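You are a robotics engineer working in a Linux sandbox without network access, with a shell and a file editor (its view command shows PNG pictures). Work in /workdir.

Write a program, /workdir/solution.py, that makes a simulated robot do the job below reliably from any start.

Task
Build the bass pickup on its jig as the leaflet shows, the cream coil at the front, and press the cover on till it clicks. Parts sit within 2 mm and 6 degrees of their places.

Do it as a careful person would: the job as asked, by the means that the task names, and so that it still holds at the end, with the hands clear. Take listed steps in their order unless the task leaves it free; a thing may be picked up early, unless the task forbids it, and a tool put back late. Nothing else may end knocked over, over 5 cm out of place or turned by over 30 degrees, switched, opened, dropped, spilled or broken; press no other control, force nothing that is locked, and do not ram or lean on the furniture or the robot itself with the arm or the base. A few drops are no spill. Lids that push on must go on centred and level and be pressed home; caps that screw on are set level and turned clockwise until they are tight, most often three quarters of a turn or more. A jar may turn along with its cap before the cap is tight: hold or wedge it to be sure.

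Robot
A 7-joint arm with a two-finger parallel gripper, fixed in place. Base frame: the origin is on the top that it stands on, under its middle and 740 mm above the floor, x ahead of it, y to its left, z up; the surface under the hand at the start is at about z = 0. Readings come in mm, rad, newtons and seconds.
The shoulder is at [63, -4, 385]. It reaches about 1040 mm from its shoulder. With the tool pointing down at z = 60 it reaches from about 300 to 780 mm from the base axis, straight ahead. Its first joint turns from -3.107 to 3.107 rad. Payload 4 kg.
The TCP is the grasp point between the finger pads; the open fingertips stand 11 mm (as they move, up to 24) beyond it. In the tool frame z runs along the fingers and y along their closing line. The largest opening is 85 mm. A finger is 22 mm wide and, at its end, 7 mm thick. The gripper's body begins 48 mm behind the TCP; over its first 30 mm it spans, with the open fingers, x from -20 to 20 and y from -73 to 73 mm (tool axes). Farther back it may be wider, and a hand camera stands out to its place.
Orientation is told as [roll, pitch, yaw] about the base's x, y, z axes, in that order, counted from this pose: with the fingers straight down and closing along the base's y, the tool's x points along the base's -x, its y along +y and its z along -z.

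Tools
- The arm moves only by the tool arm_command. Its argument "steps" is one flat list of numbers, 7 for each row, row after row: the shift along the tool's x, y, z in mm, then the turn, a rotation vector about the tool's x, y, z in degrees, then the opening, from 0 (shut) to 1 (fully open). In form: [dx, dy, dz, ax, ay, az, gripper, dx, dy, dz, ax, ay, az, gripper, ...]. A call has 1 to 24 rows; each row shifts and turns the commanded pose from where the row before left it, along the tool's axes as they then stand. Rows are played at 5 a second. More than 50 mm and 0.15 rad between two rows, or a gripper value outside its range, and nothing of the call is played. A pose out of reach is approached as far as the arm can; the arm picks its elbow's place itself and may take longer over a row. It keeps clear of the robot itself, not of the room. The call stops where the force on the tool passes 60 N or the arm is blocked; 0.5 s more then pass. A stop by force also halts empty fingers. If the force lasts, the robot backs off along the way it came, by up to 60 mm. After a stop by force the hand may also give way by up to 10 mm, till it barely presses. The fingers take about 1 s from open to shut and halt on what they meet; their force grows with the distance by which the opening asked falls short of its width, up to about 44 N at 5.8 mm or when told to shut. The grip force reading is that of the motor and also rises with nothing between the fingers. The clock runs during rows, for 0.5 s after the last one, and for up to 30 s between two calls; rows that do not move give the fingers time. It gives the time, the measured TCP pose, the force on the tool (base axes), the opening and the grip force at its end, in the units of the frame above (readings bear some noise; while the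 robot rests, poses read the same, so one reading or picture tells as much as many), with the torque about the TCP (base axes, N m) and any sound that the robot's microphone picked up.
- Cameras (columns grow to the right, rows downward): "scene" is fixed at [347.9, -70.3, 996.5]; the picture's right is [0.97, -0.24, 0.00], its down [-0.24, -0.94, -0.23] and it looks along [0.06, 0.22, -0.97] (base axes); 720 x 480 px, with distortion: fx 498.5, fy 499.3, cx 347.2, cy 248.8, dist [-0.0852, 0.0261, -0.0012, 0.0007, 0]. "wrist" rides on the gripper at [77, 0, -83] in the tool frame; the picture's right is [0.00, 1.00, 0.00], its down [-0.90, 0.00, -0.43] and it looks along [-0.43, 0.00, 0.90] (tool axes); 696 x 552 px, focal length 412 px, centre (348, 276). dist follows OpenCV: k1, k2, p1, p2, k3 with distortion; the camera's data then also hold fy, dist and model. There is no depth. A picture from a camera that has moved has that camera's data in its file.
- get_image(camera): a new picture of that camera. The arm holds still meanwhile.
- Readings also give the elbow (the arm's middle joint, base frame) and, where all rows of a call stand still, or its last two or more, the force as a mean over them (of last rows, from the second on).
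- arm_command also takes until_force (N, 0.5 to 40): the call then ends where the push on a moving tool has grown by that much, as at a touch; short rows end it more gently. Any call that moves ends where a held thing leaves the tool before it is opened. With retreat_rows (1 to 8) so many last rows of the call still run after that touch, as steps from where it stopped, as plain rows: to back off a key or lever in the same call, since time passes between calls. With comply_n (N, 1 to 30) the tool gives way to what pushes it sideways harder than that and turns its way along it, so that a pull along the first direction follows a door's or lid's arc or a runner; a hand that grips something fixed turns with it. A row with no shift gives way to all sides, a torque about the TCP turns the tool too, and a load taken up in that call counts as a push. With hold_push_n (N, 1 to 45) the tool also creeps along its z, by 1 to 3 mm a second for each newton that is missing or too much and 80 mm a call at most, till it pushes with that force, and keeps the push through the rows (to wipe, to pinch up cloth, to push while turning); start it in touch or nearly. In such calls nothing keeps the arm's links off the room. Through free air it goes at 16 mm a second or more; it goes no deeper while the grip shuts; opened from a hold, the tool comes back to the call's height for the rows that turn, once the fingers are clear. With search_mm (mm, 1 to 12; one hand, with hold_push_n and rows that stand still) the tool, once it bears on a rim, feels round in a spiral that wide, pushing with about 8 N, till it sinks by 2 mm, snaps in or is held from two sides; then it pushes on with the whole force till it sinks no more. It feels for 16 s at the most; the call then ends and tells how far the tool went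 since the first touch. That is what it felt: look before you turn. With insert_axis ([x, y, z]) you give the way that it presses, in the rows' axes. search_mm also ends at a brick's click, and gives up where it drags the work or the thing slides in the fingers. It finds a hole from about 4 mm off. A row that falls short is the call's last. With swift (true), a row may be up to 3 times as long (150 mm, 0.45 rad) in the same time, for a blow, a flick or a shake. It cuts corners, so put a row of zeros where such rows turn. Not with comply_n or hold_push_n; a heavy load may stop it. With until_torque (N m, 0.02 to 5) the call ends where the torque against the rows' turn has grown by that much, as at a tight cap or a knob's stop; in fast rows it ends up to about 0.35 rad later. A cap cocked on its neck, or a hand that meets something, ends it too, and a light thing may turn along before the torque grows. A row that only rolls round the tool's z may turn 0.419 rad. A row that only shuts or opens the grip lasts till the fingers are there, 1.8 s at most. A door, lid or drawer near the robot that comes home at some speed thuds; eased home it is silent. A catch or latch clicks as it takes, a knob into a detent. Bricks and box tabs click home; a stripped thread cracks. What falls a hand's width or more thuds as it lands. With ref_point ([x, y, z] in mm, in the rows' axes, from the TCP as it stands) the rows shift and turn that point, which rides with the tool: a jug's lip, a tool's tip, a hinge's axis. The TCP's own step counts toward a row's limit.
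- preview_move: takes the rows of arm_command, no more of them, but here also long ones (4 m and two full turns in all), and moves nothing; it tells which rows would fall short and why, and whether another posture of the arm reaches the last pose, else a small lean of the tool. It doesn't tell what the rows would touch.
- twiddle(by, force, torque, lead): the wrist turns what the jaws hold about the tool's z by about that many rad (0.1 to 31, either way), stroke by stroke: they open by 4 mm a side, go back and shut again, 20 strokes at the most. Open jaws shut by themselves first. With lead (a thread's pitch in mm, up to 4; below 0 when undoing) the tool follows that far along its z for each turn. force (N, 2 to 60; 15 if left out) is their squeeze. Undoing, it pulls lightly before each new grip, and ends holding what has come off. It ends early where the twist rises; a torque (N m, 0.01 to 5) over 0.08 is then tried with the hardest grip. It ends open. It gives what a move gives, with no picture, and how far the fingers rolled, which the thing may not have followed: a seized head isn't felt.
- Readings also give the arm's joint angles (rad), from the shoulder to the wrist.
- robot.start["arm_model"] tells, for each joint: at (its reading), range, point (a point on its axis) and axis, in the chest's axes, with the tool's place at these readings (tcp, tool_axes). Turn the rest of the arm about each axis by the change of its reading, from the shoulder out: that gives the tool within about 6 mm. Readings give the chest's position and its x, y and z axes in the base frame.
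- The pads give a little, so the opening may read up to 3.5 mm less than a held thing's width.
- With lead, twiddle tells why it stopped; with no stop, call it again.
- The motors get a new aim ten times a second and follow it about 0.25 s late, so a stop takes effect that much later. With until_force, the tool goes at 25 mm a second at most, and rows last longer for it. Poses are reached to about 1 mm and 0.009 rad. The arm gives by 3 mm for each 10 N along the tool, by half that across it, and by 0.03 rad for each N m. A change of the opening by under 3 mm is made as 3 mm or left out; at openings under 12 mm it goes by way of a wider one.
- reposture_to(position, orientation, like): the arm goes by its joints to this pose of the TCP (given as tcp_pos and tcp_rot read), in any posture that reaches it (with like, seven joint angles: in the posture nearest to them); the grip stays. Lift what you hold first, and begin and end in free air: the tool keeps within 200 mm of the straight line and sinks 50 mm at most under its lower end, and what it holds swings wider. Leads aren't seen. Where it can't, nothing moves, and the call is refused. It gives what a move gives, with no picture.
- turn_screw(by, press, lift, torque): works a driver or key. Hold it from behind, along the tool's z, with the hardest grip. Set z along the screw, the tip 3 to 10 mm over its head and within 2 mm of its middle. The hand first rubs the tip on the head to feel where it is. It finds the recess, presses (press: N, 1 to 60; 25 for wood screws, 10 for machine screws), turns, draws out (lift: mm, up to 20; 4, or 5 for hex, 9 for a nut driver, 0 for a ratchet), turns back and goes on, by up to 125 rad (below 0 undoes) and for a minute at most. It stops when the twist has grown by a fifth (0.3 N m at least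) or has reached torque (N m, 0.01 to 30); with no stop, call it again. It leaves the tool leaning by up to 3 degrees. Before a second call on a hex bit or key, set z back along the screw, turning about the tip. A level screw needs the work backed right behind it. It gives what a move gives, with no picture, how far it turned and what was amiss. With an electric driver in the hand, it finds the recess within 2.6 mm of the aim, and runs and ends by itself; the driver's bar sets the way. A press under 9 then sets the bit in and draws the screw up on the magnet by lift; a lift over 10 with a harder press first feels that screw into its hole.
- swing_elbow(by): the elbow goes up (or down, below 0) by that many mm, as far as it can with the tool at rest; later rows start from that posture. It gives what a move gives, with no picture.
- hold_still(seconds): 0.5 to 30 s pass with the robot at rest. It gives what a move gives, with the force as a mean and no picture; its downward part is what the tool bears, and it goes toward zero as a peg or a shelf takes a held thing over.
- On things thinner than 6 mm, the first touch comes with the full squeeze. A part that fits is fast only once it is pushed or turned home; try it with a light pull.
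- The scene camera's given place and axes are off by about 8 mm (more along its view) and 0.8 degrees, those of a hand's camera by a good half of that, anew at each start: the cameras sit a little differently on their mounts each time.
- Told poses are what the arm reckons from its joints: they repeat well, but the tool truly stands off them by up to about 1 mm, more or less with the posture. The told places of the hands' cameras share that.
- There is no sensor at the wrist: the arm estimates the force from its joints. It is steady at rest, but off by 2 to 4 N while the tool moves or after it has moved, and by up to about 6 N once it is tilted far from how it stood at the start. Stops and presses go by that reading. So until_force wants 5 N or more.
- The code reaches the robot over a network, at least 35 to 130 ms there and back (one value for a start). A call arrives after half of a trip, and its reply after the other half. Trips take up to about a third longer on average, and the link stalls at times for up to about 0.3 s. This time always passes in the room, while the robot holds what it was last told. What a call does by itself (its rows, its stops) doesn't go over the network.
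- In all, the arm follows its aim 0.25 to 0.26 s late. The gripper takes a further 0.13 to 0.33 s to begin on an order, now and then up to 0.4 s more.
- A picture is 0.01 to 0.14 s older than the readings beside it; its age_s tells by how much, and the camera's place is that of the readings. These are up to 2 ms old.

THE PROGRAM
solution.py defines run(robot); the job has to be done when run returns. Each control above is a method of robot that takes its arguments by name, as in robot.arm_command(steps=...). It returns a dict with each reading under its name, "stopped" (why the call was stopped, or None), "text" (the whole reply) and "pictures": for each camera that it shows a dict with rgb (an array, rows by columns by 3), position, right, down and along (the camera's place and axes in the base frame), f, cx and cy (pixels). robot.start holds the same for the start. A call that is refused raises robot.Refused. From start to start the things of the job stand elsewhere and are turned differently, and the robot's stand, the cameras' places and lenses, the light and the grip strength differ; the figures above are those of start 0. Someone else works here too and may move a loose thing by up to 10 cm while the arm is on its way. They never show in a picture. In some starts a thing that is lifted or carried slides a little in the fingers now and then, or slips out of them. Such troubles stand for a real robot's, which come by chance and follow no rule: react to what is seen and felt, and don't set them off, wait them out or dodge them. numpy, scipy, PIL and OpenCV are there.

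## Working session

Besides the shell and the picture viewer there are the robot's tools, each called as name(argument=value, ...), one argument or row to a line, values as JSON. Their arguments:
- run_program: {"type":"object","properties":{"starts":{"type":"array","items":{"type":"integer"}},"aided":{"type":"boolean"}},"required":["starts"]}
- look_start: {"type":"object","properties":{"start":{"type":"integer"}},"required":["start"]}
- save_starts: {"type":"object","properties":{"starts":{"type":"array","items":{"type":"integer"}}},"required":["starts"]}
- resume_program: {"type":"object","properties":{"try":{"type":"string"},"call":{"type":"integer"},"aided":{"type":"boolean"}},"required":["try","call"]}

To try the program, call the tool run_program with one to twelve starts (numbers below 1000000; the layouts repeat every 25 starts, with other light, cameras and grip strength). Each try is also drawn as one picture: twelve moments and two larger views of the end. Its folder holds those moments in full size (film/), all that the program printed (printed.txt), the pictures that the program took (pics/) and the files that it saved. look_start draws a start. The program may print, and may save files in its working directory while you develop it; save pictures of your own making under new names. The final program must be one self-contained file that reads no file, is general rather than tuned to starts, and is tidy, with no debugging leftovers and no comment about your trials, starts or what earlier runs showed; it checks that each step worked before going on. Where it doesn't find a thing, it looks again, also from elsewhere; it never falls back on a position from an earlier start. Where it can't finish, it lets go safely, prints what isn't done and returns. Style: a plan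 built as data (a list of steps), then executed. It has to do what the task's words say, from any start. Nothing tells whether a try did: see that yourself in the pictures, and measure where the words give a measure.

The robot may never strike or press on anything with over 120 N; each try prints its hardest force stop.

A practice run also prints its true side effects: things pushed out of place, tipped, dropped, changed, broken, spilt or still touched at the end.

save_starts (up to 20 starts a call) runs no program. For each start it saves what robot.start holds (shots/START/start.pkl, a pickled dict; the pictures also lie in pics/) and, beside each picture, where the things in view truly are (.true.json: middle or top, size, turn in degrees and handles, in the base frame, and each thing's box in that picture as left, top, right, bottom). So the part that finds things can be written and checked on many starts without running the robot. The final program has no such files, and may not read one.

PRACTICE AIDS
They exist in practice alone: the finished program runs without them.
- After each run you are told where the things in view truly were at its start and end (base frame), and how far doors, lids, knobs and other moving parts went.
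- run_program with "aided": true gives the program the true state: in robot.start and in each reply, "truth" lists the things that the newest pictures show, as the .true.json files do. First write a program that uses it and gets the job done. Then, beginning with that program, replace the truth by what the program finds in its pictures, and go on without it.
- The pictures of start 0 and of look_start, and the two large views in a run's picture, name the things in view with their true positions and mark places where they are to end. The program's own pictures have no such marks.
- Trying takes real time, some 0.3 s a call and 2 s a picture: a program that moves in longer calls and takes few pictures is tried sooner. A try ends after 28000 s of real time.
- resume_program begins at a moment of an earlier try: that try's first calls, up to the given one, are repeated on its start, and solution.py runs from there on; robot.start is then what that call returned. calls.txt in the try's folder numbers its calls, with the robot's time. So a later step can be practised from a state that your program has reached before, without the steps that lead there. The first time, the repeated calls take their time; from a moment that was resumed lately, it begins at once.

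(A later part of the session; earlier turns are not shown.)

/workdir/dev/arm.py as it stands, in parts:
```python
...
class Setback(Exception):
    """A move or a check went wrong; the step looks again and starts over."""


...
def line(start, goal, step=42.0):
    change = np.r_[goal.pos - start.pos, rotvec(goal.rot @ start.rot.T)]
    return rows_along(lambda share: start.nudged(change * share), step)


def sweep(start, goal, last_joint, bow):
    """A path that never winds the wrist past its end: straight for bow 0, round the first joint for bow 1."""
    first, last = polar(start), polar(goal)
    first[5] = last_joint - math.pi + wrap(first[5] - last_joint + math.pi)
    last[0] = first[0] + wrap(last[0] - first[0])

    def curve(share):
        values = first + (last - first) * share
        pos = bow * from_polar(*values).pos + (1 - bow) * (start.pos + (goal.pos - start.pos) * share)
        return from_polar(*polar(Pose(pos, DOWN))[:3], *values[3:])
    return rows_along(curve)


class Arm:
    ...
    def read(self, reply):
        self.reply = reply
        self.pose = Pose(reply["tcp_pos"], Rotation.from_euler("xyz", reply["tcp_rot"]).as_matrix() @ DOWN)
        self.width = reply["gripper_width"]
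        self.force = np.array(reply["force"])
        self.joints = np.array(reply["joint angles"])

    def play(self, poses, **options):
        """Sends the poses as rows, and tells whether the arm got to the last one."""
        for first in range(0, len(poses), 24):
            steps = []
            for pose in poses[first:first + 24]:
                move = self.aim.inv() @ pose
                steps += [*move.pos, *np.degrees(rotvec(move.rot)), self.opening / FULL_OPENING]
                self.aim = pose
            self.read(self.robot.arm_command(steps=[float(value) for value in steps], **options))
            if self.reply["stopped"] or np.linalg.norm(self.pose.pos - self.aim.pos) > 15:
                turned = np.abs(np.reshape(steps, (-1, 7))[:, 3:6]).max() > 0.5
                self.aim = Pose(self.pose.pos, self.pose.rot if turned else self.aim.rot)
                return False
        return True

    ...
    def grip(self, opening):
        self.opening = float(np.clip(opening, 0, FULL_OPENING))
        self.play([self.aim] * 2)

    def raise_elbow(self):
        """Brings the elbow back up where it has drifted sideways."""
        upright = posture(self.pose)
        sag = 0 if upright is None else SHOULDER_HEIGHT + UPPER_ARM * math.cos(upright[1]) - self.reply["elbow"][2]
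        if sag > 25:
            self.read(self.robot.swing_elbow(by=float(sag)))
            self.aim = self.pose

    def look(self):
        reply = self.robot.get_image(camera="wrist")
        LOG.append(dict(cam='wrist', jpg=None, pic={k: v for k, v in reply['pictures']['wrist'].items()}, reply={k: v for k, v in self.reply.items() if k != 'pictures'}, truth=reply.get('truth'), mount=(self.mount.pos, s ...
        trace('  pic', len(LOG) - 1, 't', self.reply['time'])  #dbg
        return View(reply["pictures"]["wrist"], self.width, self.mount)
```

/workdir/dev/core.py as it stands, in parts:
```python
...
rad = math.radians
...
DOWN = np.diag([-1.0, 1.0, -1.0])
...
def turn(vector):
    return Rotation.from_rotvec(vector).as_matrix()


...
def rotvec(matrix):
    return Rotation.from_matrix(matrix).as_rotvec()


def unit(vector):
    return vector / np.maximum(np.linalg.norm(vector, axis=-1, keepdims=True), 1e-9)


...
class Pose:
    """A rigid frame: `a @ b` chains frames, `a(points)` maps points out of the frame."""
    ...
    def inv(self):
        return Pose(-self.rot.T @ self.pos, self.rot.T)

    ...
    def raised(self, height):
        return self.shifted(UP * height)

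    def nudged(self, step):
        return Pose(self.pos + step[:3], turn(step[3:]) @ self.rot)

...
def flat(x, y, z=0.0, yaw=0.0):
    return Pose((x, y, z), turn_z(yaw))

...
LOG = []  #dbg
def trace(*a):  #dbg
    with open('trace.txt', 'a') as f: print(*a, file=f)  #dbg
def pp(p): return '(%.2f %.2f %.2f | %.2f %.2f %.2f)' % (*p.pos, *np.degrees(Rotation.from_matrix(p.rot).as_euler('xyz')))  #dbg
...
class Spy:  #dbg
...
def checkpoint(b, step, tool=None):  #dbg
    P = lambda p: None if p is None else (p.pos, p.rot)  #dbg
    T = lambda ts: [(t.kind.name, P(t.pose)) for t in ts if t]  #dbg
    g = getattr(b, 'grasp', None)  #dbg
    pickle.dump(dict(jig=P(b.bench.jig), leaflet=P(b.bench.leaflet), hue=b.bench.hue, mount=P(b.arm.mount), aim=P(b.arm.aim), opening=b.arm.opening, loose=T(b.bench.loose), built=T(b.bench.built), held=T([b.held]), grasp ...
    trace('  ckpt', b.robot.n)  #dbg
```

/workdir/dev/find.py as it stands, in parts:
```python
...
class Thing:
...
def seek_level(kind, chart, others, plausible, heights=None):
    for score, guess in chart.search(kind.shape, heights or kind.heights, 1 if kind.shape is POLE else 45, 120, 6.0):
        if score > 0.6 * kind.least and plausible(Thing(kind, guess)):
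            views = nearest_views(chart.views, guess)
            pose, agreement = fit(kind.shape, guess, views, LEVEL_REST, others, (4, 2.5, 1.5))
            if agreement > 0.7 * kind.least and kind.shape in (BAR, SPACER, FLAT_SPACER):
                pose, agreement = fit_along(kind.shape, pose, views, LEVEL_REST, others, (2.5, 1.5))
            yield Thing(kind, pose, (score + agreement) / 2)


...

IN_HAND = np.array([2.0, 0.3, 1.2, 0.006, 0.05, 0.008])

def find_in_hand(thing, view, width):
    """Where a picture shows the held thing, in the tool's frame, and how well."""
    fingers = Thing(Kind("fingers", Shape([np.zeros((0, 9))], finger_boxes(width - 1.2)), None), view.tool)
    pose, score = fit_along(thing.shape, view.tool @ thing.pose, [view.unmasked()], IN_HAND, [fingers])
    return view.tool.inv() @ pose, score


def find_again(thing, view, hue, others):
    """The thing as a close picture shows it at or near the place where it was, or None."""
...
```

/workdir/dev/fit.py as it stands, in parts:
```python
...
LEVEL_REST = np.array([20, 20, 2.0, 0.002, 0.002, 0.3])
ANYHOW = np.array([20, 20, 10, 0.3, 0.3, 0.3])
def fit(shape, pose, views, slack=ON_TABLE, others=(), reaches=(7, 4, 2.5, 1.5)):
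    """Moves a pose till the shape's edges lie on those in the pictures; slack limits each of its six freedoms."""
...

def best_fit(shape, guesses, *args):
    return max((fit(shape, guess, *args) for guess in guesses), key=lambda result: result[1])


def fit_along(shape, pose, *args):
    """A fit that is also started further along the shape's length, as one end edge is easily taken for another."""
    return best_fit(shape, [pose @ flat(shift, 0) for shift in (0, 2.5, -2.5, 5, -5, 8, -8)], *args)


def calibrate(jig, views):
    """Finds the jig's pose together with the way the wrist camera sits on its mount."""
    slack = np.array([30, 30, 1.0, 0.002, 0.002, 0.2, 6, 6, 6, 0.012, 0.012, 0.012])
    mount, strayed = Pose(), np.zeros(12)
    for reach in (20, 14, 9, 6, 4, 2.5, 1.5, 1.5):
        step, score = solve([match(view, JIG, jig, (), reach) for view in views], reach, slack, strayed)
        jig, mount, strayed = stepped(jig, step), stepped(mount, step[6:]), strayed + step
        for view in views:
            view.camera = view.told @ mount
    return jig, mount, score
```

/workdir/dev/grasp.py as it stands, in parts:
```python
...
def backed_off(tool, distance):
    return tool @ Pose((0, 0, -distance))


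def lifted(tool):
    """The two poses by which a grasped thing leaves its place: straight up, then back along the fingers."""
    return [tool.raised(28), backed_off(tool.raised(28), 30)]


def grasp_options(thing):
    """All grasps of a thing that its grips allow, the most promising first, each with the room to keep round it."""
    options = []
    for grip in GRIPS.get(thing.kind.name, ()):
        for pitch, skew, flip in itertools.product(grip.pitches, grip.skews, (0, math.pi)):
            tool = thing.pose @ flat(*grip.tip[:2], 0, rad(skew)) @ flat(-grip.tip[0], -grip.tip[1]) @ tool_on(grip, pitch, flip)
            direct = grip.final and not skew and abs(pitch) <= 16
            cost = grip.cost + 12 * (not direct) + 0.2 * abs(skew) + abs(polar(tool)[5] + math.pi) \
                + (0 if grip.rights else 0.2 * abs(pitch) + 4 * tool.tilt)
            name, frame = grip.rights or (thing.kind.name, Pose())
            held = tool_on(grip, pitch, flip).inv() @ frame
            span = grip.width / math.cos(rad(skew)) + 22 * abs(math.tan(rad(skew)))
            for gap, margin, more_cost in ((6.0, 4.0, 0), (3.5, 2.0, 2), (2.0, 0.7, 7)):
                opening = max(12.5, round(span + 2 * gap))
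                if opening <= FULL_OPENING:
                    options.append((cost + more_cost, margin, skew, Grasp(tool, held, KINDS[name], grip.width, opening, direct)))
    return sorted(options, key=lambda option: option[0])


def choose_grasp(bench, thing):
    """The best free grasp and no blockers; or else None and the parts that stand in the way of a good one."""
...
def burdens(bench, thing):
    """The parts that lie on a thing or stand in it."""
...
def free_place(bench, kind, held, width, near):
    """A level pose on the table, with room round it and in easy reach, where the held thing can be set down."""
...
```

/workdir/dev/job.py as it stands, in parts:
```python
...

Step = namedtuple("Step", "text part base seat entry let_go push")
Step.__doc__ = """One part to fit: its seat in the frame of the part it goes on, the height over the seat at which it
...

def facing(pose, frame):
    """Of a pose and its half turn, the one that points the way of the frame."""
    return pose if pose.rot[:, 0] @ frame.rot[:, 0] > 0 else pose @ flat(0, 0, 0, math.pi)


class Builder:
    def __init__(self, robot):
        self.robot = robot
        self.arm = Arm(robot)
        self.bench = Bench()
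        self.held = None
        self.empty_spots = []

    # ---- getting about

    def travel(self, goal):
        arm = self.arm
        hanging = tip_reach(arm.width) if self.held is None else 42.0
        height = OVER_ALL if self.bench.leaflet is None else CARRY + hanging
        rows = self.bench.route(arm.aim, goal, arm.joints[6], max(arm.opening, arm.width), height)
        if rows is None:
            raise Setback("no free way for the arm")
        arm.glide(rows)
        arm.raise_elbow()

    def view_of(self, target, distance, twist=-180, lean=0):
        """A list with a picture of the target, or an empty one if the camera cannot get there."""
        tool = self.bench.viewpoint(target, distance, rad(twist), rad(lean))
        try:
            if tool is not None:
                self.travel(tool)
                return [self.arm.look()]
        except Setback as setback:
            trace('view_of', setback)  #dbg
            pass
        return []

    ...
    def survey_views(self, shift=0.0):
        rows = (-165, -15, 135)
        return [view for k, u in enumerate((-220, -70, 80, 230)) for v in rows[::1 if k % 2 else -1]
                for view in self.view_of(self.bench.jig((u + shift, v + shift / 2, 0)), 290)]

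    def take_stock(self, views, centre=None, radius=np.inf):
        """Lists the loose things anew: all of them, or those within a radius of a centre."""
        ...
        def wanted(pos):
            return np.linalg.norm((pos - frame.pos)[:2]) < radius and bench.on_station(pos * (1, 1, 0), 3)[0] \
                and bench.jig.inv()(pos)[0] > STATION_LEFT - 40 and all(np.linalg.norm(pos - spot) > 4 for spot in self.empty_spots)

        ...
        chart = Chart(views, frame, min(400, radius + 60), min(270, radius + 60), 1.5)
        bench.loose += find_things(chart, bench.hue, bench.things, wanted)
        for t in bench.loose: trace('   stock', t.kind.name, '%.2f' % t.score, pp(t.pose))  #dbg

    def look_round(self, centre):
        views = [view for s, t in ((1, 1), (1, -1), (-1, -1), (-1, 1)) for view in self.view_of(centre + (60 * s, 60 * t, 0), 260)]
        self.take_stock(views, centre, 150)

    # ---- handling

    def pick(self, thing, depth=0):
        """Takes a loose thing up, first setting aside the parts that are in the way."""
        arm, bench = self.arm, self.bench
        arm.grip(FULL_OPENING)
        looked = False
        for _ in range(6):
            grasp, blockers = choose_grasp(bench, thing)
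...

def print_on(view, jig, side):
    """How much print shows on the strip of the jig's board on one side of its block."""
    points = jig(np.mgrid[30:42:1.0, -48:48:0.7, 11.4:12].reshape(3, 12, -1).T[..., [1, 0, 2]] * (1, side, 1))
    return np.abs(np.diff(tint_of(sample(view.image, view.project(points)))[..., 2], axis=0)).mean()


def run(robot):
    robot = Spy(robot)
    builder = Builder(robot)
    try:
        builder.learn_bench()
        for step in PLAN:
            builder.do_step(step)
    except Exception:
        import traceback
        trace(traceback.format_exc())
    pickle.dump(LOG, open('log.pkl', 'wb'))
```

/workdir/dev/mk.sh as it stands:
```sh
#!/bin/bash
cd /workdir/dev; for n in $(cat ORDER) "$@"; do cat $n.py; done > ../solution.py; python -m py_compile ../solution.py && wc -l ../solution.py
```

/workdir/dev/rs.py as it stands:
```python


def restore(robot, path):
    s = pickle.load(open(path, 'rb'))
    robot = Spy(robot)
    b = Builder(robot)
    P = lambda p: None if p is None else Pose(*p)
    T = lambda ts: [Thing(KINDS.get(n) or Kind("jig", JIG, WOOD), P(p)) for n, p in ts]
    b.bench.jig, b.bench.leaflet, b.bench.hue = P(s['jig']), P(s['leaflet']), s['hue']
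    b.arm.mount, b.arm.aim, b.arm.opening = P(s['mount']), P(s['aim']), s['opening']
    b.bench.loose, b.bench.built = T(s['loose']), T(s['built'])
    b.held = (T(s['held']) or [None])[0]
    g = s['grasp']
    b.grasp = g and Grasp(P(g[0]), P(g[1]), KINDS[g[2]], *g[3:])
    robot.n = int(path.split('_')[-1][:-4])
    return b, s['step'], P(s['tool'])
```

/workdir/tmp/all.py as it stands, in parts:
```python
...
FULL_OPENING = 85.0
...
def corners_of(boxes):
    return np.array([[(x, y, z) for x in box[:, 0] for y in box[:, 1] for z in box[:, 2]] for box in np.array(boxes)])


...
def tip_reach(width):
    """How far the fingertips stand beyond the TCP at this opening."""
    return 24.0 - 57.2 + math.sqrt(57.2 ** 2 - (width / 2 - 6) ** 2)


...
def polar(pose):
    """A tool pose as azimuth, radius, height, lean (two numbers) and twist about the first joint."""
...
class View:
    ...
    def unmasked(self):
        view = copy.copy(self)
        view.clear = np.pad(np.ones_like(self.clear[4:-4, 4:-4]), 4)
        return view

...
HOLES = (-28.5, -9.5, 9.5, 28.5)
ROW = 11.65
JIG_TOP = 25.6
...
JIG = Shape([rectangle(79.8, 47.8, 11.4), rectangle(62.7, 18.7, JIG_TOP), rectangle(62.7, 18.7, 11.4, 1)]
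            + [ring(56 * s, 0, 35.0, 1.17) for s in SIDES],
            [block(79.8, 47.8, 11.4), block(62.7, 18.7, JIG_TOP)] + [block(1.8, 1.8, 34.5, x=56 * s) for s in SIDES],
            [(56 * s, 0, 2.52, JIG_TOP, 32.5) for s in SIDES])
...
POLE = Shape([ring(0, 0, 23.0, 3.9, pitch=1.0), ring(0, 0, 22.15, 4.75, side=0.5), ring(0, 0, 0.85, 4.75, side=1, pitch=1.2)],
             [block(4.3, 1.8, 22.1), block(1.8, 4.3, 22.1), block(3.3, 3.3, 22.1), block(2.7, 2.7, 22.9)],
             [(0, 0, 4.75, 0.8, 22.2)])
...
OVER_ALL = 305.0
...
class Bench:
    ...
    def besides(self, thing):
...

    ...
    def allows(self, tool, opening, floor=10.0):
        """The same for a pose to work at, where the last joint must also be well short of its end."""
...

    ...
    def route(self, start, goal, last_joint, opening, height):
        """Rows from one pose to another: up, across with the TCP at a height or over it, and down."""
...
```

```bash
cd /workdir
python - <<'E'
s=open('dev/arm.py').read()
a=s.index("    def play(self"); b=s.index("    def raise_elbow")
s=s[:a]+'''    def play(self, path, **options):
        """Sends a path as rows, and tells whether the arm got to its end. A number in it sets the opening."""
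        for first in range(0, len(path), 24):
            steps = []
            for item in path[first:first + 24]:
                pose, self.opening = (item, self.opening) if isinstance(item, Pose) else (self.aim, min(item, FULL_OPENING))
                move = self.aim.inv() @ pose
                steps += [*move.pos, *np.degrees(rotvec(move.rot)), self.opening / FULL_OPENING]
                self.aim = pose
            self.read(self.robot.arm_command(steps=[float(value) for value in steps], **options))
            if self.reply["stopped"] or np.linalg.norm(self.pose.pos - self.aim.pos) > 25:
                turned = np.abs(np.reshape(steps, (-1, 7))[:, 3:6]).max() > 0.5
                self.aim = Pose(self.pose.pos, self.pose.rot if turned else self.aim.rot)
                self.opening = self.width if self.opening else 0.0
                return False
        return True

    def move(self, path):
        if not self.play(path):
            raise Setback("the arm was stopped on its way")

    def glide(self, path):
        """Moves through free air, and draws the aim toward where the arm has come to rest."""
        self.move(path + path[-1:])
        self.aim = self.aim.nudged(np.r_[0.7 * (self.pose.pos - self.aim.pos), 0.5 * rotvec(self.pose.rot @ self.aim.rot.T)])

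    def feel(self, path, force):
        """Follows a straight path till the tool touches something."""
        start, way = self.aim, unit(path[-1].pos - self.aim.pos)
        if not self.play(path, until_force=force):
            self.aim = start.shifted(way * ((self.pose.pos - start.pos) @ way))

    def relaxed(self):
        """The aim at which the tool stays where it is and presses on nothing."""
        return Pose(self.pose.pos, self.aim.rot)

'''+s[b:]
s=s.replace('''def sweep(start''','''def through(poses, step):
    return [pose for start, goal in zip(poses, poses[1:]) for pose in line(start, goal, step)]


def sweep(start''')
open('dev/arm.py','w').write(s)

s=open('dev/fit.py').read()
a=s.index("def best_fit("); b=s.index("def calibrate(")
s=s[:a]+'''def best_fit(shape, guesses, *args, doubt=0.0):
    """The best of the fits from several guesses; doubt marks each down for every mm that it lies off the first guess."""
    ends = corners_of(shape.boxes[:1])[0]

    def merit(result):
        return result[1] - doubt * np.linalg.norm(result[0](ends) - guesses[0](ends), axis=1).mean()
    return max((fit(shape, guess, *args) for guess in guesses), key=merit)


def along(pose):
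    """Guesses along a shape's length, since one end edge is easily taken for another."""
    return [pose @ flat(shift, 0) for shift in (0, 2.5, -2.5, 5, -5, 8, -8)]


'''+s[b:]
open('dev/fit.py','w').write(s)

s=open('dev/find.py').read()
s=s.replace("fit_along(kind.shape, pose, views, LEVEL_REST, others, (2.5, 1.5))","best_fit(kind.shape, along(pose), views, LEVEL_REST, others, (2.5, 1.5))")
s=s.replace("    pose, score = fit_along(thing.shape, view.tool @ thing.pose, [view.unmasked()], IN_HAND, [fingers])",
"    pose, score = best_fit(thing.shape, along(view.tool @ thing.pose), [view.unmasked()], IN_HAND, [fingers], doubt=0.018)")
s=s.replace("IN_HAND = np.array([2.0, 0.3, 1.2, 0.006, 0.05, 0.008])","IN_HAND = np.array([2.0, 0.25, 1.2, 0.004, 0.05, 0.004])")
open('dev/find.py','w').write(s)

s=open('dev/grasp.py').read()
s=s.replace("name, frame = grip.rights or (thing.kind.name, Pose())","name, frame = grip.rights or (thing.kind.name, flat(0, 0, 0, rad(grip.yaw) * (thing.shape is POLE)))")
open('dev/grasp.py','w').write(s)

s=open('dev/job.py').read()
a=s.index('Step = namedtuple'); b=s.index('def facing(')
s=s[:a]+'''Step = namedtuple("Step", "text part base seat entry let_go way")
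Step.__doc__ = """One part to fit: its seat in the frame of the part it goes on, the height over the seat at which it
first meets that part, the height at which the fingers must let go, and the way it goes in."""

PLAN = [
    Step("base plate onto the jig's pins", "base plate", "jig", flat(0, 0, JIG_TOP), 9.5, 0, "lower"),
    Step("ceramic bar into the middle channel", "bar", "base plate", flat(0, 0, 3), 3, 0, "tuck_in"),
    Step("spacer into the front channel", "spacer", "base plate", flat(0, -20.9, 3), 3, 0, "tuck_in"),
    Step("spacer into the back channel", "spacer", "base plate", flat(0, 20.9, 3), 3, 0, "tuck_in"),
    Step("cream coil onto the front posts", "cream coil", "base plate", flat(0, -ROW, 13), 6, 0, "lower"),
    Step("black coil onto the back posts", "black coil", "base plate", flat(0, ROW, 13), 6, 3.4, "lower"),
    *(Step(f"pole piece into hole {k + 1} of the {coil}", "pole piece", coil, flat(x, 0, -10), 21, 10.5, "lower")
      for coil in ("cream coil", "black coil") for k, x in enumerate(HOLES)),
    Step("cover on till it clicks", "cover", "base plate", flat(0, 0, 3), 21, 0, "snap_on"),
]

TRIES = 9
CARRY = 58.0
REGISTERED = np.array([0.8, 0.8, 0.5, 0.001, 0.001, 0.002])
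SETTLED = np.array([0.35, 0.35, 0.15, 0.001, 0.001, 0.005])
ON_SEAT = np.array([0.5, 0.35, 3.0, 0.006, 0.04, 0.006])
NUDGES = [(0, 0), (0.7, 0), (-0.7, 0), (0, 0.6), (0, -0.6), (1.4, 0), (-1.4, 0), (2.2, 0), (-2.2, 0)]

# A strip goes into its channel by one corner: that corner's offset toward the end wall, toward the side wall and
# upward, and how much of the sideways and of the lengthwise tilt is left.
TUCK = [(-2.0, -1.6, 5.5, 1, 1), (-2.0, -1.6, -0.3, 1, 1), (3.5, -1.6, -0.3, 1, 1), (3.5, -1.6, -0.8, 1, 0),
        (1.0, 3.5, -1.5, 1, 0), (0.5, 3.0, -2.0, 0, 0), (0, 0, -3.5, 0, 0)]


'''+s[b:]
a=s.index('    def travel('); b=s.index('    def view_of(')
s=s[:a]+'''    def travel(self, goal, first=(), then=()):
        arm = self.arm
        hanging = tip_reach(min(first, default=arm.width)) if self.held is None else 42.0
        height = OVER_ALL if self.bench.leaflet is None else CARRY + hanging
        rows = self.bench.route(arm.aim, goal, arm.joints[6], max(arm.opening, arm.width), height)
        if rows is None:
            raise Setback("no free way for the arm")
        arm.glide([*first, *rows, *then])
        arm.raise_elbow()

'''+s[b:]
s=s.replace("        self.empty_spots = []\n","        self.grasp = None\n        self.doubted_spots, self.empty_spots = [], []\n        self.surveys = 0\n")
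a=s.index('    # ---- handling'); b=s.index('def print_on(')
s=s[:a]+'''    def nearest(self, part):
        """The loose part of this name that lies nearest to the jig, looked for anew if none is known."""
        bench = self.bench
        for again in (False, True):
            if again:
                self.surveys += 1
                self.take_stock(self.survey_views(45.0 * (self.surveys % 3 - 1) or 20.0))
            parts = [thing for thing in bench.loose if thing.kind.part == part]
            if parts:
                return min(parts, key=lambda thing: (len(thing.failed_grasps), np.linalg.norm(thing.pose.pos - bench.jig.pos)))
        raise Setback(f"no {part} is in sight")

    # ---- handling

    def fetch(self, part):
        """Ends with a part of this name in the fingers, held so that it can be fitted."""
        for _ in range(4):
            if self.held is None:
                self.pick(self.nearest(part))
            elif self.held.kind.part != part or not self.grasp.direct:
                put = self.set_aside()
                self.pick(put if put.kind.part == part else self.nearest(part))
            if self.grasp.direct:
                return
        raise Setback(f"no firm hold on the {part}")

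    def pick(self, thing, depth=0):
        """Takes a loose thing up, first setting aside the parts that are in the way."""
        looked = False
        for _ in range(6):
            grasp, blockers = choose_grasp(self.bench, thing)
            blockers = burdens(self.bench, thing) or blockers
            if blockers and depth < 2:
                trace('blocked by', blockers[0].kind.name)  #dbg
                self.pick(blockers[0], depth + 1)
                self.set_aside()
                looked = False
            elif grasp is None:
                thing.failed_grasps.clear()
                raise Setback(f"no way to grasp the {thing.kind.name}", thing.pose.pos)
            elif looked:
                return self.take(thing, grasp)
            else:
                self.travel(backed_off(grasp.tool, 55))
                self.confirm(thing)
                looked = True
        raise Setback(f"the way to the {thing.kind.name} does not come free")

    def confirm(self, thing):
        """Checks from close by that the thing is still there; one that a second round of pictures shows is believed."""
        seen = find_again(thing, self.arm.look(), self.bench.hue, self.bench.besides(thing))
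        if seen is not None:
            thing.pose = facing(seen.pose, thing.pose)
        elif not is_among(thing.pose.pos, self.doubted_spots):
            self.doubted_spots.append(thing.pose.pos)
            raise Setback(f"the {thing.kind.name} is not where it was", thing.pose.pos)

    def take(self, thing, grasp):
        arm = self.arm
        trace('take', thing.kind.name, 'tool', pp(grasp.tool @ Pose(rot=DOWN)), 'held', pp(grasp.held), grasp.width, grasp.opening, grasp.direct)  #dbg
        self.travel(backed_off(grasp.tool, 55), [grasp.opening], [backed_off(grasp.tool, 30)])
        arm.feel(line(arm.aim, Pose(grasp.tool.pos, arm.aim.rot), 4.0), 9)
        if np.linalg.norm(arm.pose.pos - grasp.tool.pos) < 2.5:
            arm.move([0.0, 0.0])
            trace('  shut', pp(arm.pose.inv() @ grasp.tool), arm.width, arm.reply['grasp_force'])  #dbg
            if max(0.5, grasp.width - 3.5) < arm.width < grasp.width + 2:
                self.bench.loose.remove(thing)
                slip = (arm.pose.inv() @ grasp.tool).pos * (1, 0, 1)
                self.held, self.grasp = Thing(grasp.kind, grasp.held.shifted(slip)), grasp
                return arm.move(through([arm.aim, *lifted(arm.aim)], 10.0))
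            if is_among(thing.pose.pos, self.doubted_spots) and arm.width < 0.5:
                self.empty_spots.append(thing.pose.pos)
        trace('  miss', pp(arm.pose.inv() @ grasp.tool), arm.width)  #dbg
        thing.failed_grasps.append(grasp.tool)
        arm.move([grasp.opening, *line(arm.aim, backed_off(arm.aim, 55), 15.0)])
        raise Setback(f"the fingers missed the {thing.kind.name}", thing.pose.pos if len(thing.failed_grasps) % 2 == 0 else None)

    def measure_held(self):
        """Corrects where the held thing sits in the fingers, and gives the picture."""
        view = self.arm.look()
        pose, score = find_in_hand(self.held, view, self.arm.width)
        trace('  held', pp(self.held.pose.inv() @ pose), '%.2f' % score)  #dbg
        if self.arm.width < self.grasp.width - 3.5:
            raise Setback(f"the {self.held.kind.name} has left the fingers")
        if score > 0.3:
            self.held.pose = pose
        return view

    def let_go(self, spare):
        arm = self.arm
        thing = Thing(self.held.kind, arm.pose @ self.held.pose)
        self.held = None
        rest = arm.relaxed()
        arm.move([rest, rest, max(12.5, self.grasp.width + spare), *line(rest, rest.raised(12), 4.0),
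                  *line(rest.raised(12), backed_off(rest.raised(12), 40), 20.0), FULL_OPENING])
        return thing

    def set_aside(self):
        """Puts the held thing down, level, on a free part of the table."""
        arm, held = self.arm, self.held
        self.measure_held()
        place = free_place(self.bench, held.kind, held.pose, self.grasp.width, arm.pose.pos * (1, 1, 0))
        if place is None:
            raise Setback("no free place on the table")
        trace('aside', pp(place))  #dbg
        tool = place @ held.pose.inv()
        self.travel(tool.raised(12))
        arm.feel(line(arm.aim, arm.aim.raised(-15), 1.5), 5)
        trace('  down', arm.pose.pos - tool.pos, arm.force)  #dbg
        thing = self.let_go(10)
        thing.pose = flat(*thing.pose.pos[:2], place.pos[2], thing.pose.yaw)
        self.bench.loose.append(thing)
        return thing

    def recover(self, place):
        """Gets the hand free after a setback, and looks round where something is amiss or has slipped out."""
        arm = self.arm
        if self.held is not None:
            arm.play([0.0, 0.0])
            if arm.width < max(0.5, self.grasp.width - 3.5):
                trace('LOST', self.held.kind.name, arm.pose.pos)  #dbg
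                self.held, place = None, arm.pose.pos
        start = arm.relaxed()
        clear = start.raised(max(0.0, 110.0 - start.pos[2]))
        arm.move([*line(arm.aim, start), *line(start, clear, 15.0), FULL_OPENING if self.held is None else 0.0])
        if place is not None and self.held is None:
            self.look_round(place * (1, 1, 0))

    # ---- fitting

    def base_of(self, step):
        return next(thing for thing in self.bench.built if thing.kind.name == step.base)

    def seat_of(self, step, view=None, in_view=()):
        """Where the part of this step belongs: as reckoned, or as one picture shows it."""
        bench, base = self.bench, self.base_of(step)
        if view is None:
            return base.pose @ step.seat
        jig = bench.built[0]
        seen = fit(JIG, jig.pose, [view], REGISTERED, [*bench.besides(jig), *in_view])[0]
        pose, score = fit(base.shape, seen @ jig.pose.inv() @ base.pose, [view], SETTLED,
                          [*bench.besides(base), *in_view], (4, 2.5, 1.5))
        trace('  base', (seen.pos - jig.pose.pos), pp(base.pose.inv() @ pose), '%.2f' % score)  #dbg
        return pose @ step.seat

    def tool_for(self, seat):
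        """The tool pose that puts the held part on its seat, the best way round."""
        ways = 12 if self.held.shape is POLE else 2
        tools = [seat @ flat(0, 0, 0, 2 * math.pi * k / ways) @ self.held.pose.inv() for k in range(ways)]
        return min(tools, key=lambda tool: (not self.bench.allows(tool, self.grasp.width), abs(polar(tool)[5] + math.pi)))

    def aim_at(self, step):
        """Hovers over the seat and measures, in one picture, the held part and its seat; gives the seat and the tool."""
        hover = self.tool_for(self.seat_of(step)).raised(step.entry + 8)
        self.travel(hover)
        view = self.measure_held()
        seat = self.seat_of(step, view, [Thing(self.held.kind, view.tool @ self.held.pose)])
        checkpoint(self, step)  #dbg
        return seat, self.tool_for(seat)

    def lower(self, step, seat, tool, floor=None):
        """Lowers the held part with a light force; where it meets an edge, lifts it and tries a little to the side."""
        arm = self.arm
        floor = step.let_go if floor is None else floor
        height = step.entry + 3.0
        for nudge in NUDGES:
            shifted = tool.shifted(flat(0, 0, 0, tool.yaw)((*nudge, 0)))
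            arm.glide(line(arm.aim, shifted.raised(height)))
            bottom = arm.aim.raised((floor or -2.5) - height)
            entered = arm.aim.raised(max(-6.0, bottom.pos[2] - arm.aim.pos[2] + 1.5))
            arm.feel(line(arm.aim, entered, 1.5) + line(entered, bottom, 3.0), 7)
            height = arm.pose.pos[2] - tool.pos[2]
            trace('  peck', nudge, arm.pose.pos - tool.pos, arm.force)  #dbg
            if arm.width < self.grasp.width - 3.5:
                break
            if height < floor + 1.6:
                return
            height += 2.5
        raise Setback(f"the {step.part} does not go in")

    def tuck_in(self, step, seat, tool):
        """Dips one corner of the held strip into its channel, slides it to the walls and levels it there."""
        half = self.held.shape.boxes[0, 1]
        end = math.copysign(1, seat.inv()(tool.pos)[0])
        side = math.copysign(1, step.seat.pos[1])
        corner = Pose((end * half[0], side * half[1], 0))
        roll = math.atan(1.6 / (2 * half[1] - 0.5)) if half[1] > 3 else rad(16)
        poses = [seat @ corner @ Pose((end * x, side * y, z), turn([-side * roll * rolled, end * rad(2.5) * pitched, 0]))
                 @ corner.inv() @ seat.inv() @ tool for x, y, z, rolled, pitched in TUCK]
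        self.arm.glide(line(self.arm.aim, poses[0].raised(3)) + poses[:1])
        self.arm.move(through(poses, 2.0) + poses[-1:])
        trace('  tucked', self.arm.pose.pos - tool.pos, self.arm.force)  #dbg
        if self.arm.pose.pos[2] - tool.pos[2] > 2.2:
            raise Setback(f"the {step.part} does not go in")

    def snap_on(self, step, seat, tool):
        arm = self.arm
        self.lower(step, seat, tool, 1.5)
        for k in range(7):
            arm.move([arm.aim.raised(-2)] * 2)
            trace('  push', arm.pose.pos - tool.pos, arm.force)  #dbg

    def look_at_work(self, across):
        """A slanting picture of the work from beside the jig or from its end."""
        tools = [self.bench.jig @ flat(0, 0, 95, rad(yaw + 90 * across)) @ Pose(rot=DOWN) @ Pose((40, 0, 0)) for yaw in (0, 180)]
        self.travel(min(tools, key=lambda tool: abs(polar(tool)[5] + math.pi)))
        return self.arm.look()

    def is_seated(self, step, kind, view):
        seat = self.seat_of(step, view, [Thing(kind, self.seat_of(step))])
        guesses = [seat @ Pose((0, 0, rise), turn([0, pitch * rise / 40, 0]))
                   for rise, pitch in ((0, 0), (1.5, 0), (3, 0), (6, 0), (1.5, 1), (1.5, -1), (3, 1), (3, -1))]
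        pose, score = best_fit(kind.shape, guesses, [view], ON_SEAT, self.bench.things, (4, 2.5, 1.5), doubt=0.01)
        foot = corners_of(kind.shape.boxes[:1])[0, ::2]
        off = np.abs(seat.inv()(pose(foot)) - foot).max(0)
        trace('  seated', pp(seat.inv() @ pose), '%.2f' % score, off)  #dbg
        return score > 0.35 and (off < (1.8, 1.5, 1.4)).all()

    def do_step(self, step):
        self.fetch(step.part)
        getattr(self, step.way)(step, *self.aim_at(step))
        thing = self.let_go(4.5)
        view = self.arm.look() if thing.shape is POLE else self.look_at_work(True)
        if not self.is_seated(step, thing.kind, view):
            views = [view, self.look_at_work(False)]
            thing.pose, thing.score = best_fit(thing.shape, along(thing.pose) + along(self.seat_of(step)), views, ANYHOW, self.bench.things)
            trace('  astray', pp(self.seat_of(step).inv() @ thing.pose), '%.2f' % thing.score)  #dbg
            if thing.score < 0.45:
                raise Setback(f"the {step.part} is not on its seat", self.bench.jig.pos)
            self.bench.loose.append(thing)
            raise Setback(f"the {step.part} does not sit right")
        self.bench.built.append(Thing(thing.kind, self.seat_of(step)))

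    def persist(self, action, *args):
        """Tries an action till it works; tells whether it did."""
        for _ in range(TRIES):
            try:
                action(*args)
                return True
            except (Setback, self.robot.Refused) as setback:
                trace('SETBACK', setback)  #dbg
                try:
                    self.recover(getattr(setback, "place", None))
                except (Setback, self.robot.Refused) as again:
                    trace('SETBACK in recovery', again)  #dbg
                    pass
        return False

    def withdraw(self):
        """Leaves nothing in the fingers and lifts the hand clear."""
        if self.held is not None:
            self.set_aside()
        self.arm.move(line(self.arm.aim, self.arm.aim.raised(max(0.0, 200.0 - self.arm.aim.pos[2]))))


def is_among(pos, spots):
    return any(np.linalg.norm(pos - spot) < 4 for spot in spots)


'''+s[b:]
s=s.replace("all(np.linalg.norm(pos - spot) > 4 for spot in self.empty_spots)","not is_among(pos, self.empty_spots)")
a=s.index('def run(robot)')
s=s[:a]+'''def run(robot):
    robot = Spy(robot)  #dbg
    builder = Builder(robot)
    steps = list(PLAN)
    if builder.persist(builder.learn_bench):
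        while steps and builder.persist(builder.do_step, steps[0]):
            trace('DONE', steps[0].text, builder.arm.reply['time'], 'call', robot.n)  #dbg
            steps.pop(0)
    builder.persist(builder.withdraw)
    print("Not done: " + "; ".join(step.text for step in steps) if steps else "The pickup is built.")
run_ = run  #dbg
def run(robot):  #dbg
    try: run_(robot)  #dbg
    except Exception:  #dbg
        import traceback; trace(traceback.format_exc()); print('CRASH')  #dbg
    pickle.dump(LOG, open('log.pkl', 'wb'))  #dbg
'''
open('dev/job.py','w').write(s)
s=open('dev/arm.py').read()
s=s.replace('''    """A move or a check went wrong; the step looks again and starts over."""
''','''    """A move or a check went wrong; the step starts over, after a look round the place if one is given."""

    def __init__(self, reason, place=None):
        super().__init__(reason)
        self.place = place
''')
open('dev/arm.py','w').write(s)
E
cat > dev/x1.py <<'E'


def run(robot):
    b, k, tool = restore(robot, '/workdir/runs/012_start7/state_%d.pkl' % N)
    step, arm = PLAN[k], b.arm
    h = b.held.pose
    b.held.pose = b.grasp.held.shifted((h.pos - b.grasp.held.pos) * (1, 0, 1))
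    aim_at = b.aim_at
    try:
        for off in OFFS:
            def aim(step):
                seat, tool = aim_at(step)
                d = Pose(seat.pos, seat.rot) @ flat(off[0], off[1], off[2], rad(off[3])) @ seat.inv()
                return d @ seat, d @ tool
            b.aim_at = aim
            trace('OFF', off, arm.reply['time'])
            if b.persist(b.do_step, step):
                b.bench.loose.append(b.bench.built.pop())
    except Exception:
        import traceback; trace(traceback.format_exc())
    pickle.dump(LOG, open('log.pkl', 'wb'))
N = 70
OFFS = [(0, 0, 0, 0), (1.2, 0.7, 0, 0), (-1.2, -0.7, 0, 0), (1.2, -0.7, 1, .6), (-1.2, 0.7, 1, -.6), (0, 0, -1.2, 0)]
E
dev/mk.sh rs x1
```

```text
1443 ../solution.py
```

resume_program(
  try="012_start7",
  call=70,
)

```text
start 7: the program ran to its end; ended at 297 s after 72 calls; force stops 0; side effects: none; picture: runs/016_start7/film.png
truly, at the start (base frame, mm): pickup base plate middle [481.0, 100.0, 10.0], turned -145.0 degrees; maple spacer middle [148.0, 286.0, 14.0], turned 0.0 degrees; cream coil middle [484.0, 394.0, 6.0], turned 0.0 degrees; maple spacer middle [148.0, 354.0, 14.0], turned 0.0 degrees; black coil middle [393.0, 343.0, 6.0], turned -111.0 degrees; pole piece middle [378.0, 156.0, 12.0], turned 157.0 degrees; pole piece middle [324.0, 293.0, 12.0], turned -98.0 degrees; pole piece middle [275.0, 381.0, 12.0], turned -31.0 degrees; pole piece middle [203.0, 387.0, 12.0], turned 54.0 degrees; pole piece middle [259.0, 328.0, 12.0], turned -103.0 degrees; pole piece middle [310.0, 393.0, 12.0], turned -63.0 degrees; pickup cover middle [512.0, 309.0, 12.0], turned 10.0 degrees; plate block middle [495.0, 180.0, 8.0], turned 0.0 degrees; leaflet middle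 [369.0, 549.0, 133.0], turned -5.0 degrees
truly, at the end (base frame, mm): pickup base plate middle [320.0, 230.0, 36.0], turned 180.0 degrees; ceramic bar middle [321.0, 231.0, 34.0], turned 0.0 degrees; maple spacer middle [148.0, 286.0, 14.0], turned 0.0 degrees; maple spacer middle [148.0, 354.0, 14.0], turned 0.0 degrees; black coil middle [393.0, 343.0, 6.0], turned -111.0 degrees; pole piece middle [378.0, 156.0, 12.0], turned 157.0 degrees; pole piece middle [324.0, 293.0, 12.0], turned -98.0 degrees; pole piece middle [275.0, 381.0, 12.0], turned -31.0 degrees; pole piece middle [203.0, 387.0, 12.0], turned 54.0 degrees; pole piece middle [259.0, 328.0, 12.0], turned -103.0 degrees; pole piece middle [310.0, 393.0, 12.0], turned -63.0 degrees; pickup cover middle [512.0, 309.0, 12.0], turned 10.0 degrees; slotted block middle [148.0, 320.0, 6.0], turned 0.0 degrees; pole block middle [144.0, 200.0, 8.0], turned 0.0 degrees; plate block middle [495.0, 180.0, 8.0], turned 0.0 degrees; leaflet middle [369.0, 549.0, 133.0], turned -5.0 degrees
```

```bash
cd /workdir; cat > dev/tr.sh <<'E'
#!/bin/bash
# tr.sh RUN [grep -v pattern]
f=$(ls -d /workdir/runs/$1* | head -1)/trace.txt
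grep -v "  pic\|ckpt\|stock${2:+\\|$2}" $f | sed 's/; the commanded pose.*one//; s/np.float64//g; s/np.True_//g; s/  */ /g; s/-0\.00/0/g; s/0\.00/0/g' | cut -c1-${W:-170}
E
chmod +x dev/tr.sh; dev/tr.sh 016 'take\|base'
```

```text
OFF (0, 0, 0, 0) 142.1
 held (0.61 0.06 0.57 | -0.01 -0.23 0.02) 0.84
 tucked [-0.52 0.33 -0.78] [-4.3 2.1 7.3]
 seated (0.60 -0.10 -0.60 | 0.15 -0.24 0) 0.90 [0.6 0.1 0.78]
OFF (1.2, 0.7, 0, 0) 156.9
again bar [((0.89), '(321.63 231.24 29.48 | 0 0 -0.28)', )]
 shut (-0.18 -0.54 0.43 | 0.11 -0.11 -0.04) 10.1 38.7
 held (-1.32 0.07 -0.66 | -0.02 -0.48 -0.02) 0.80
 tucked [-1.62 -0.7 -0.22] [-5.1 -0.2 9.3]
 seated (0.63 0 -0.60 | 0.11 -0.12 0.02) 0.89 [0.64 0.02 0.7 ]
OFF (-1.2, -0.7, 0, 0) 185.1
again bar [((0.89), '(321.67 231.35 29.87 | 0 0 0.02)', )]
 shut (-0.23 -0.45 -0.76 | 0.17 0 -0.11) 10.1 38.7
 held (-0.67 -0.03 -0.93 | 0.01 -1.07 -0.09) 0.73
 tucked [ 0.8 0.35 -0. ] [-1.3 2. 7.1]
 seated (0.52 -0.05 -0.49 | 0.13 -0.09 0.02) 0.89 [0.52 0.07 0.56]
OFF (1.2, -0.7, 1, 0.6) 213.5
again bar [((0.9), '(321.84 231.07 29.78 | 0 0 -0.05)', )]
 shut (0.84 -0.37 0.03 | 0.11 0.29 -0.04) 10.1 38.7
 held (-1.03 0.04 -0.87 | -0.01 -0.95 -0.01) 0.78
 tucked [-1.78 0.3 -1.32] [-4.2 2. 9.1]
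 seated (0.60 -0.08 -0.37 | 0.12 0.53 0.03) 0.90 [0.61 0.1 0.75]
OFF (-1.2, 0.7, 1, -0.6) 241.3
again bar [((0.91), '(321.74 231.03 29.82 | 0 -0.01 0.34)', )]
 shut (-0.97 -0.03 0.59 | 0.23 0.07 -0.13) 10.1 39.1
 held (-0.86 0.08 -0.43 | -0.02 -0.41 -0.11) 0.70
 tucked [ 0.74 -1.13 -0.37] [-1.5 1.2 8.2]
 seated (0.50 -0.13 -0.34 | 0.13 -0.69 -0.01) 0.90 [0.51 0.14 0.84]
OFF (0, 0, -1.2, 0) 269.2
again bar [((0.89), '(321.69 231.03 29.64 | 0 0 -0.47)', )]
 shut (-0.11 -0.13 0.17 | 0 0.29 0.15) 10.1 38.9
 held (-0.94 0.02 -1.02 | 0 -0.90 0.01) 0.77
 tucked [-0.24 -0.19 1.03] [-4.8 1.2 9. ]
 seated (0.63 -0.03 -0.56 | 0.14 -0.27 0.06) 0.90 [0.64 0.08 0.76]
```

```bash
cd /workdir; dev/mk.sh
```

```text
1404 ../solution.py
```

run_program(
  starts=[7,0,2],
  aided=true,
)

```text
start 7: the program ran to its end; ended at 520 s after 280 calls; force stops 0; side effects: none; picture: runs/017_start7/film.png
truly, at the start (base frame, mm): pickup base plate middle [481.0, 100.0, 10.0], turned -145.0 degrees; maple spacer middle [148.0, 286.0, 14.0], turned 0.0 degrees; cream coil middle [484.0, 394.0, 6.0], turned 0.0 degrees; maple spacer middle [148.0, 354.0, 14.0], turned 0.0 degrees; black coil middle [393.0, 343.0, 6.0], turned -111.0 degrees; pole piece middle [378.0, 156.0, 12.0], turned 157.0 degrees; pole piece middle [324.0, 293.0, 12.0], turned -98.0 degrees; pole piece middle [275.0, 381.0, 12.0], turned -31.0 degrees; pole piece middle [203.0, 387.0, 12.0], turned 54.0 degrees; pole piece middle [259.0, 328.0, 12.0], turned -103.0 degrees; pole piece middle [310.0, 393.0, 12.0], turned -63.0 degrees; pickup cover middle [512.0, 309.0, 12.0], turned 10.0 degrees; plate block middle [495.0, 180.0, 8.0], turned 0.0 degrees; leaflet middle [369.0,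 549.0, 133.0], turned -5.0 degrees
truly, at the end (base frame, mm): pickup base plate middle [320.0, 230.0, 36.0], turned -180.0 degrees; cream coil middle [321.0, 219.0, 45.0], turned 0.0 degrees; black coil middle [321.0, 242.0, 45.0], turned -180.0 degrees; pole piece middle [311.0, 219.0, 41.0], turned 143.0 degrees; pole piece middle [292.0, 219.0, 41.0], turned -167.0 degrees; pole piece middle [311.0, 242.0, 41.0], turned -122.0 degrees; pole piece middle [349.0, 219.0, 41.0], turned -58.0 degrees; pole piece middle [349.0, 242.0, 41.0], turned 173.0 degrees; pole piece middle [330.0, 242.0, 41.0], turned 11.0 degrees; pole piece middle [330.0, 219.0, 41.0], turned -144.0 degrees; pole piece middle [292.0, 242.0, 41.0], turned -52.0 degrees; pickup cover middle [320.0, 230.0, 41.0], turned 0.0 degrees; slotted block middle [148.0, 322.0, 6.0], turned 0.0 degrees; pole block middle [144.0, 200.0, 8.0], turned 0.0 degrees; plate block middle [495.0, 180.0, 8.0], turned 0.0 degrees; leaflet middle [369.0, 549.0, 133.0], turned -5.0 degrees
The pickup is built.

start 0: the program ran to its end; ended at 463 s after 253 calls; force stops 0; side effects: none; picture: runs/017_start0/film.png
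truly, at the start (base frame, mm): pickup base plate middle [604.0, 163.0, 22.0], turned 151.0 degrees; ceramic bar middle [214.0, 81.0, 5.0], turned -139.0 degrees; maple spacer middle [143.0, 305.0, 14.0], turned 8.0 degrees; cream coil middle [494.0, 333.0, 6.0], turned 1.0 degrees; maple spacer middle [133.0, 372.0, 14.0], turned 8.0 degrees; black coil middle [389.0, 322.0, 6.0], turned 36.0 degrees; pole piece middle [257.0, 321.0, 12.0], turned 22.0 degrees; pole piece middle [291.0, 153.0, 12.0], turned 144.0 degrees; pole piece middle [364.0, 389.0, 12.0], turned 21.0 degrees; pole piece middle [342.0, 94.0, 12.0], turned -95.0 degrees; pole piece middle [273.0, 106.0, 12.0], turned -124.0 degrees; pole piece middle [310.0, 388.0, 12.0], turned -11.0 degrees; pole piece middle [473.0, 385.0, 12.0], turned -45.0 degrees; pole piece middle [302.0, 313.0, 12.0], turned 65.0 degrees; pickup cover middle [517.0, 271.0, 12.0], turned -9.0 degrees; leaflet middle [376.0, 530.0, 133.0], turned -6.0 degrees
truly, at the end (base frame, mm): pickup base plate middle [320.0, 230.0, 36.0], turned -180.0 degrees; cream coil middle [321.0, 219.0, 45.0], turned 0.0 degrees; black coil middle [321.0, 242.0, 45.0], turned 0.0 degrees; pole piece middle [330.0, 219.0, 41.0], turned -11.0 degrees; pole piece middle [292.0, 219.0, 41.0], turned 146.0 degrees; pole piece middle [330.0, 242.0, 41.0], turned -18.0 degrees; pole piece middle [292.0, 242.0, 41.0], turned -57.0 degrees; pole piece middle [349.0, 219.0, 41.0], turned -117.0 degrees; pole piece middle [311.0, 242.0, 41.0], turned -47.0 degrees; pole piece middle [349.0, 242.0, 41.0], turned -54.0 degrees; pole piece middle [311.0, 219.0, 41.0], turned 37.0 degrees; pickup cover middle [320.0, 230.0, 41.0], turned 0.0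 degrees; pole block middle [144.0, 200.0, 8.0], turned 0.0 degrees; slotted block middle [138.0, 338.0, 6.0], turned 8.0 degrees; leaflet middle [376.0, 530.0, 133.0], turned -6.0 degrees; plate block middle [535.0, 158.0, 8.0], turned 31.0 degrees
The pickup is built.

start 2: the program ran to its end; ended at 581 s after 306 calls; force stops 0; side effects: none; picture: runs/017_start2/film.png
truly, at the start (base frame, mm): pickup base plate middle [13.0, -687.0, 18.0], turned 31.0 degrees; ceramic bar middle [101.0, -507.0, 5.0], turned 42.0 degrees; maple spacer middle [254.0, -335.0, 14.0], turned -81.0 degrees; cream coil middle [360.0, -708.0, 6.0], turned -131.0 degrees; maple spacer middle [321.0, -324.0, 14.0], turned -81.0 degrees; black coil middle [364.0, -543.0, 6.0], turned -96.0 degrees; pole piece middle [-4.0, -292.0, 12.0], turned 144.0 degrees; pole piece middle [257.0, -633.0, 12.0], turned -131.0 degrees; pole piece middle [150.0, -639.0, 12.0], turned 67.0 degrees; pole piece middle [308.0, -533.0, 12.0], turned -103.0 degrees; pole piece middle [162.0, -290.0, 5.0], turned -180.0 degrees; pole piece middle [389.0, -476.0, 12.0], turned -49.0 degrees; pole piece middle [318.0, -569.0, 12.0], turned -164.0 degrees; pole piece middle [155.0, -562.0, 12.0], turned 159.0 degrees; pickup cover middle [223.0, -746.0, 12.0], turned -70.0 degrees; slotted block middle [288.0, -329.0, 6.0], turned -81.0 degrees
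truly, at the end (base frame, mm): pickup base plate middle [231.0, -520.0, 36.0], turned 90.0 degrees; cream coil middle [219.0, -521.0, 45.0], turned -90.0 degrees; black coil middle [242.0, -521.0, 45.0], turned -90.0 degrees; pole piece middle [242.0, -530.0, 41.0], turned 171.0 degrees; pole piece middle [219.0, -549.0, 41.0], turned -116.0 degrees; pole piece middle [242.0, -492.0, 41.0], turned 81.0 degrees; pole piece middle [219.0, -492.0, 41.0], turned -97.0 degrees; pole piece middle [242.0, -549.0, 41.0], turned -173.0 degrees; pole piece middle [242.0, -511.0, 41.0], turned -52.0 degrees; pole piece middle [219.0, -530.0, 41.0], turned -162.0 degrees; pole piece middle [219.0, -511.0, 41.0], turned 173.0 degrees; pickup cover middle [231.0, -520.0, 41.0], turned -90.0 degrees; leaflet middle [518.0, -562.0, 133.0], turned -92.0 degrees; slotted block middle [288.0, -329.0, 6.0], turned -81.0 degrees; pole block middle [132.0, -376.0, 8.0], turned -97.0 degrees; plate block middle [77.0, -637.0, 8.0], turned -72.0 degrees
The pickup is built.
```

```bash
cd /workdir; for r in runs/017*; do echo $r; grep 'SETBACK\|LOST\|Error\|blocked\|aside\|astray\|   !' $r/trace.txt | cut -c1-150 | head -20; grep -c DONE $r/trace.txt; done
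```

```text
runs/017_start0
SETBACK the cover is not where it was
15
runs/017_start2
aside (90.09 -520.63 -0.18 | 0.00 0.00 33.31)
SETBACK the lying pole piece is not where it was
aside (210.15 -400.69 -0.18 | 0.00 0.00 -39.46)
15
runs/017_start7
aside (301.01 330.59 0.09 | 0.00 0.00 53.91)
aside (460.90 30.53 0.09 | 0.00 0.00 4.36)
15
```

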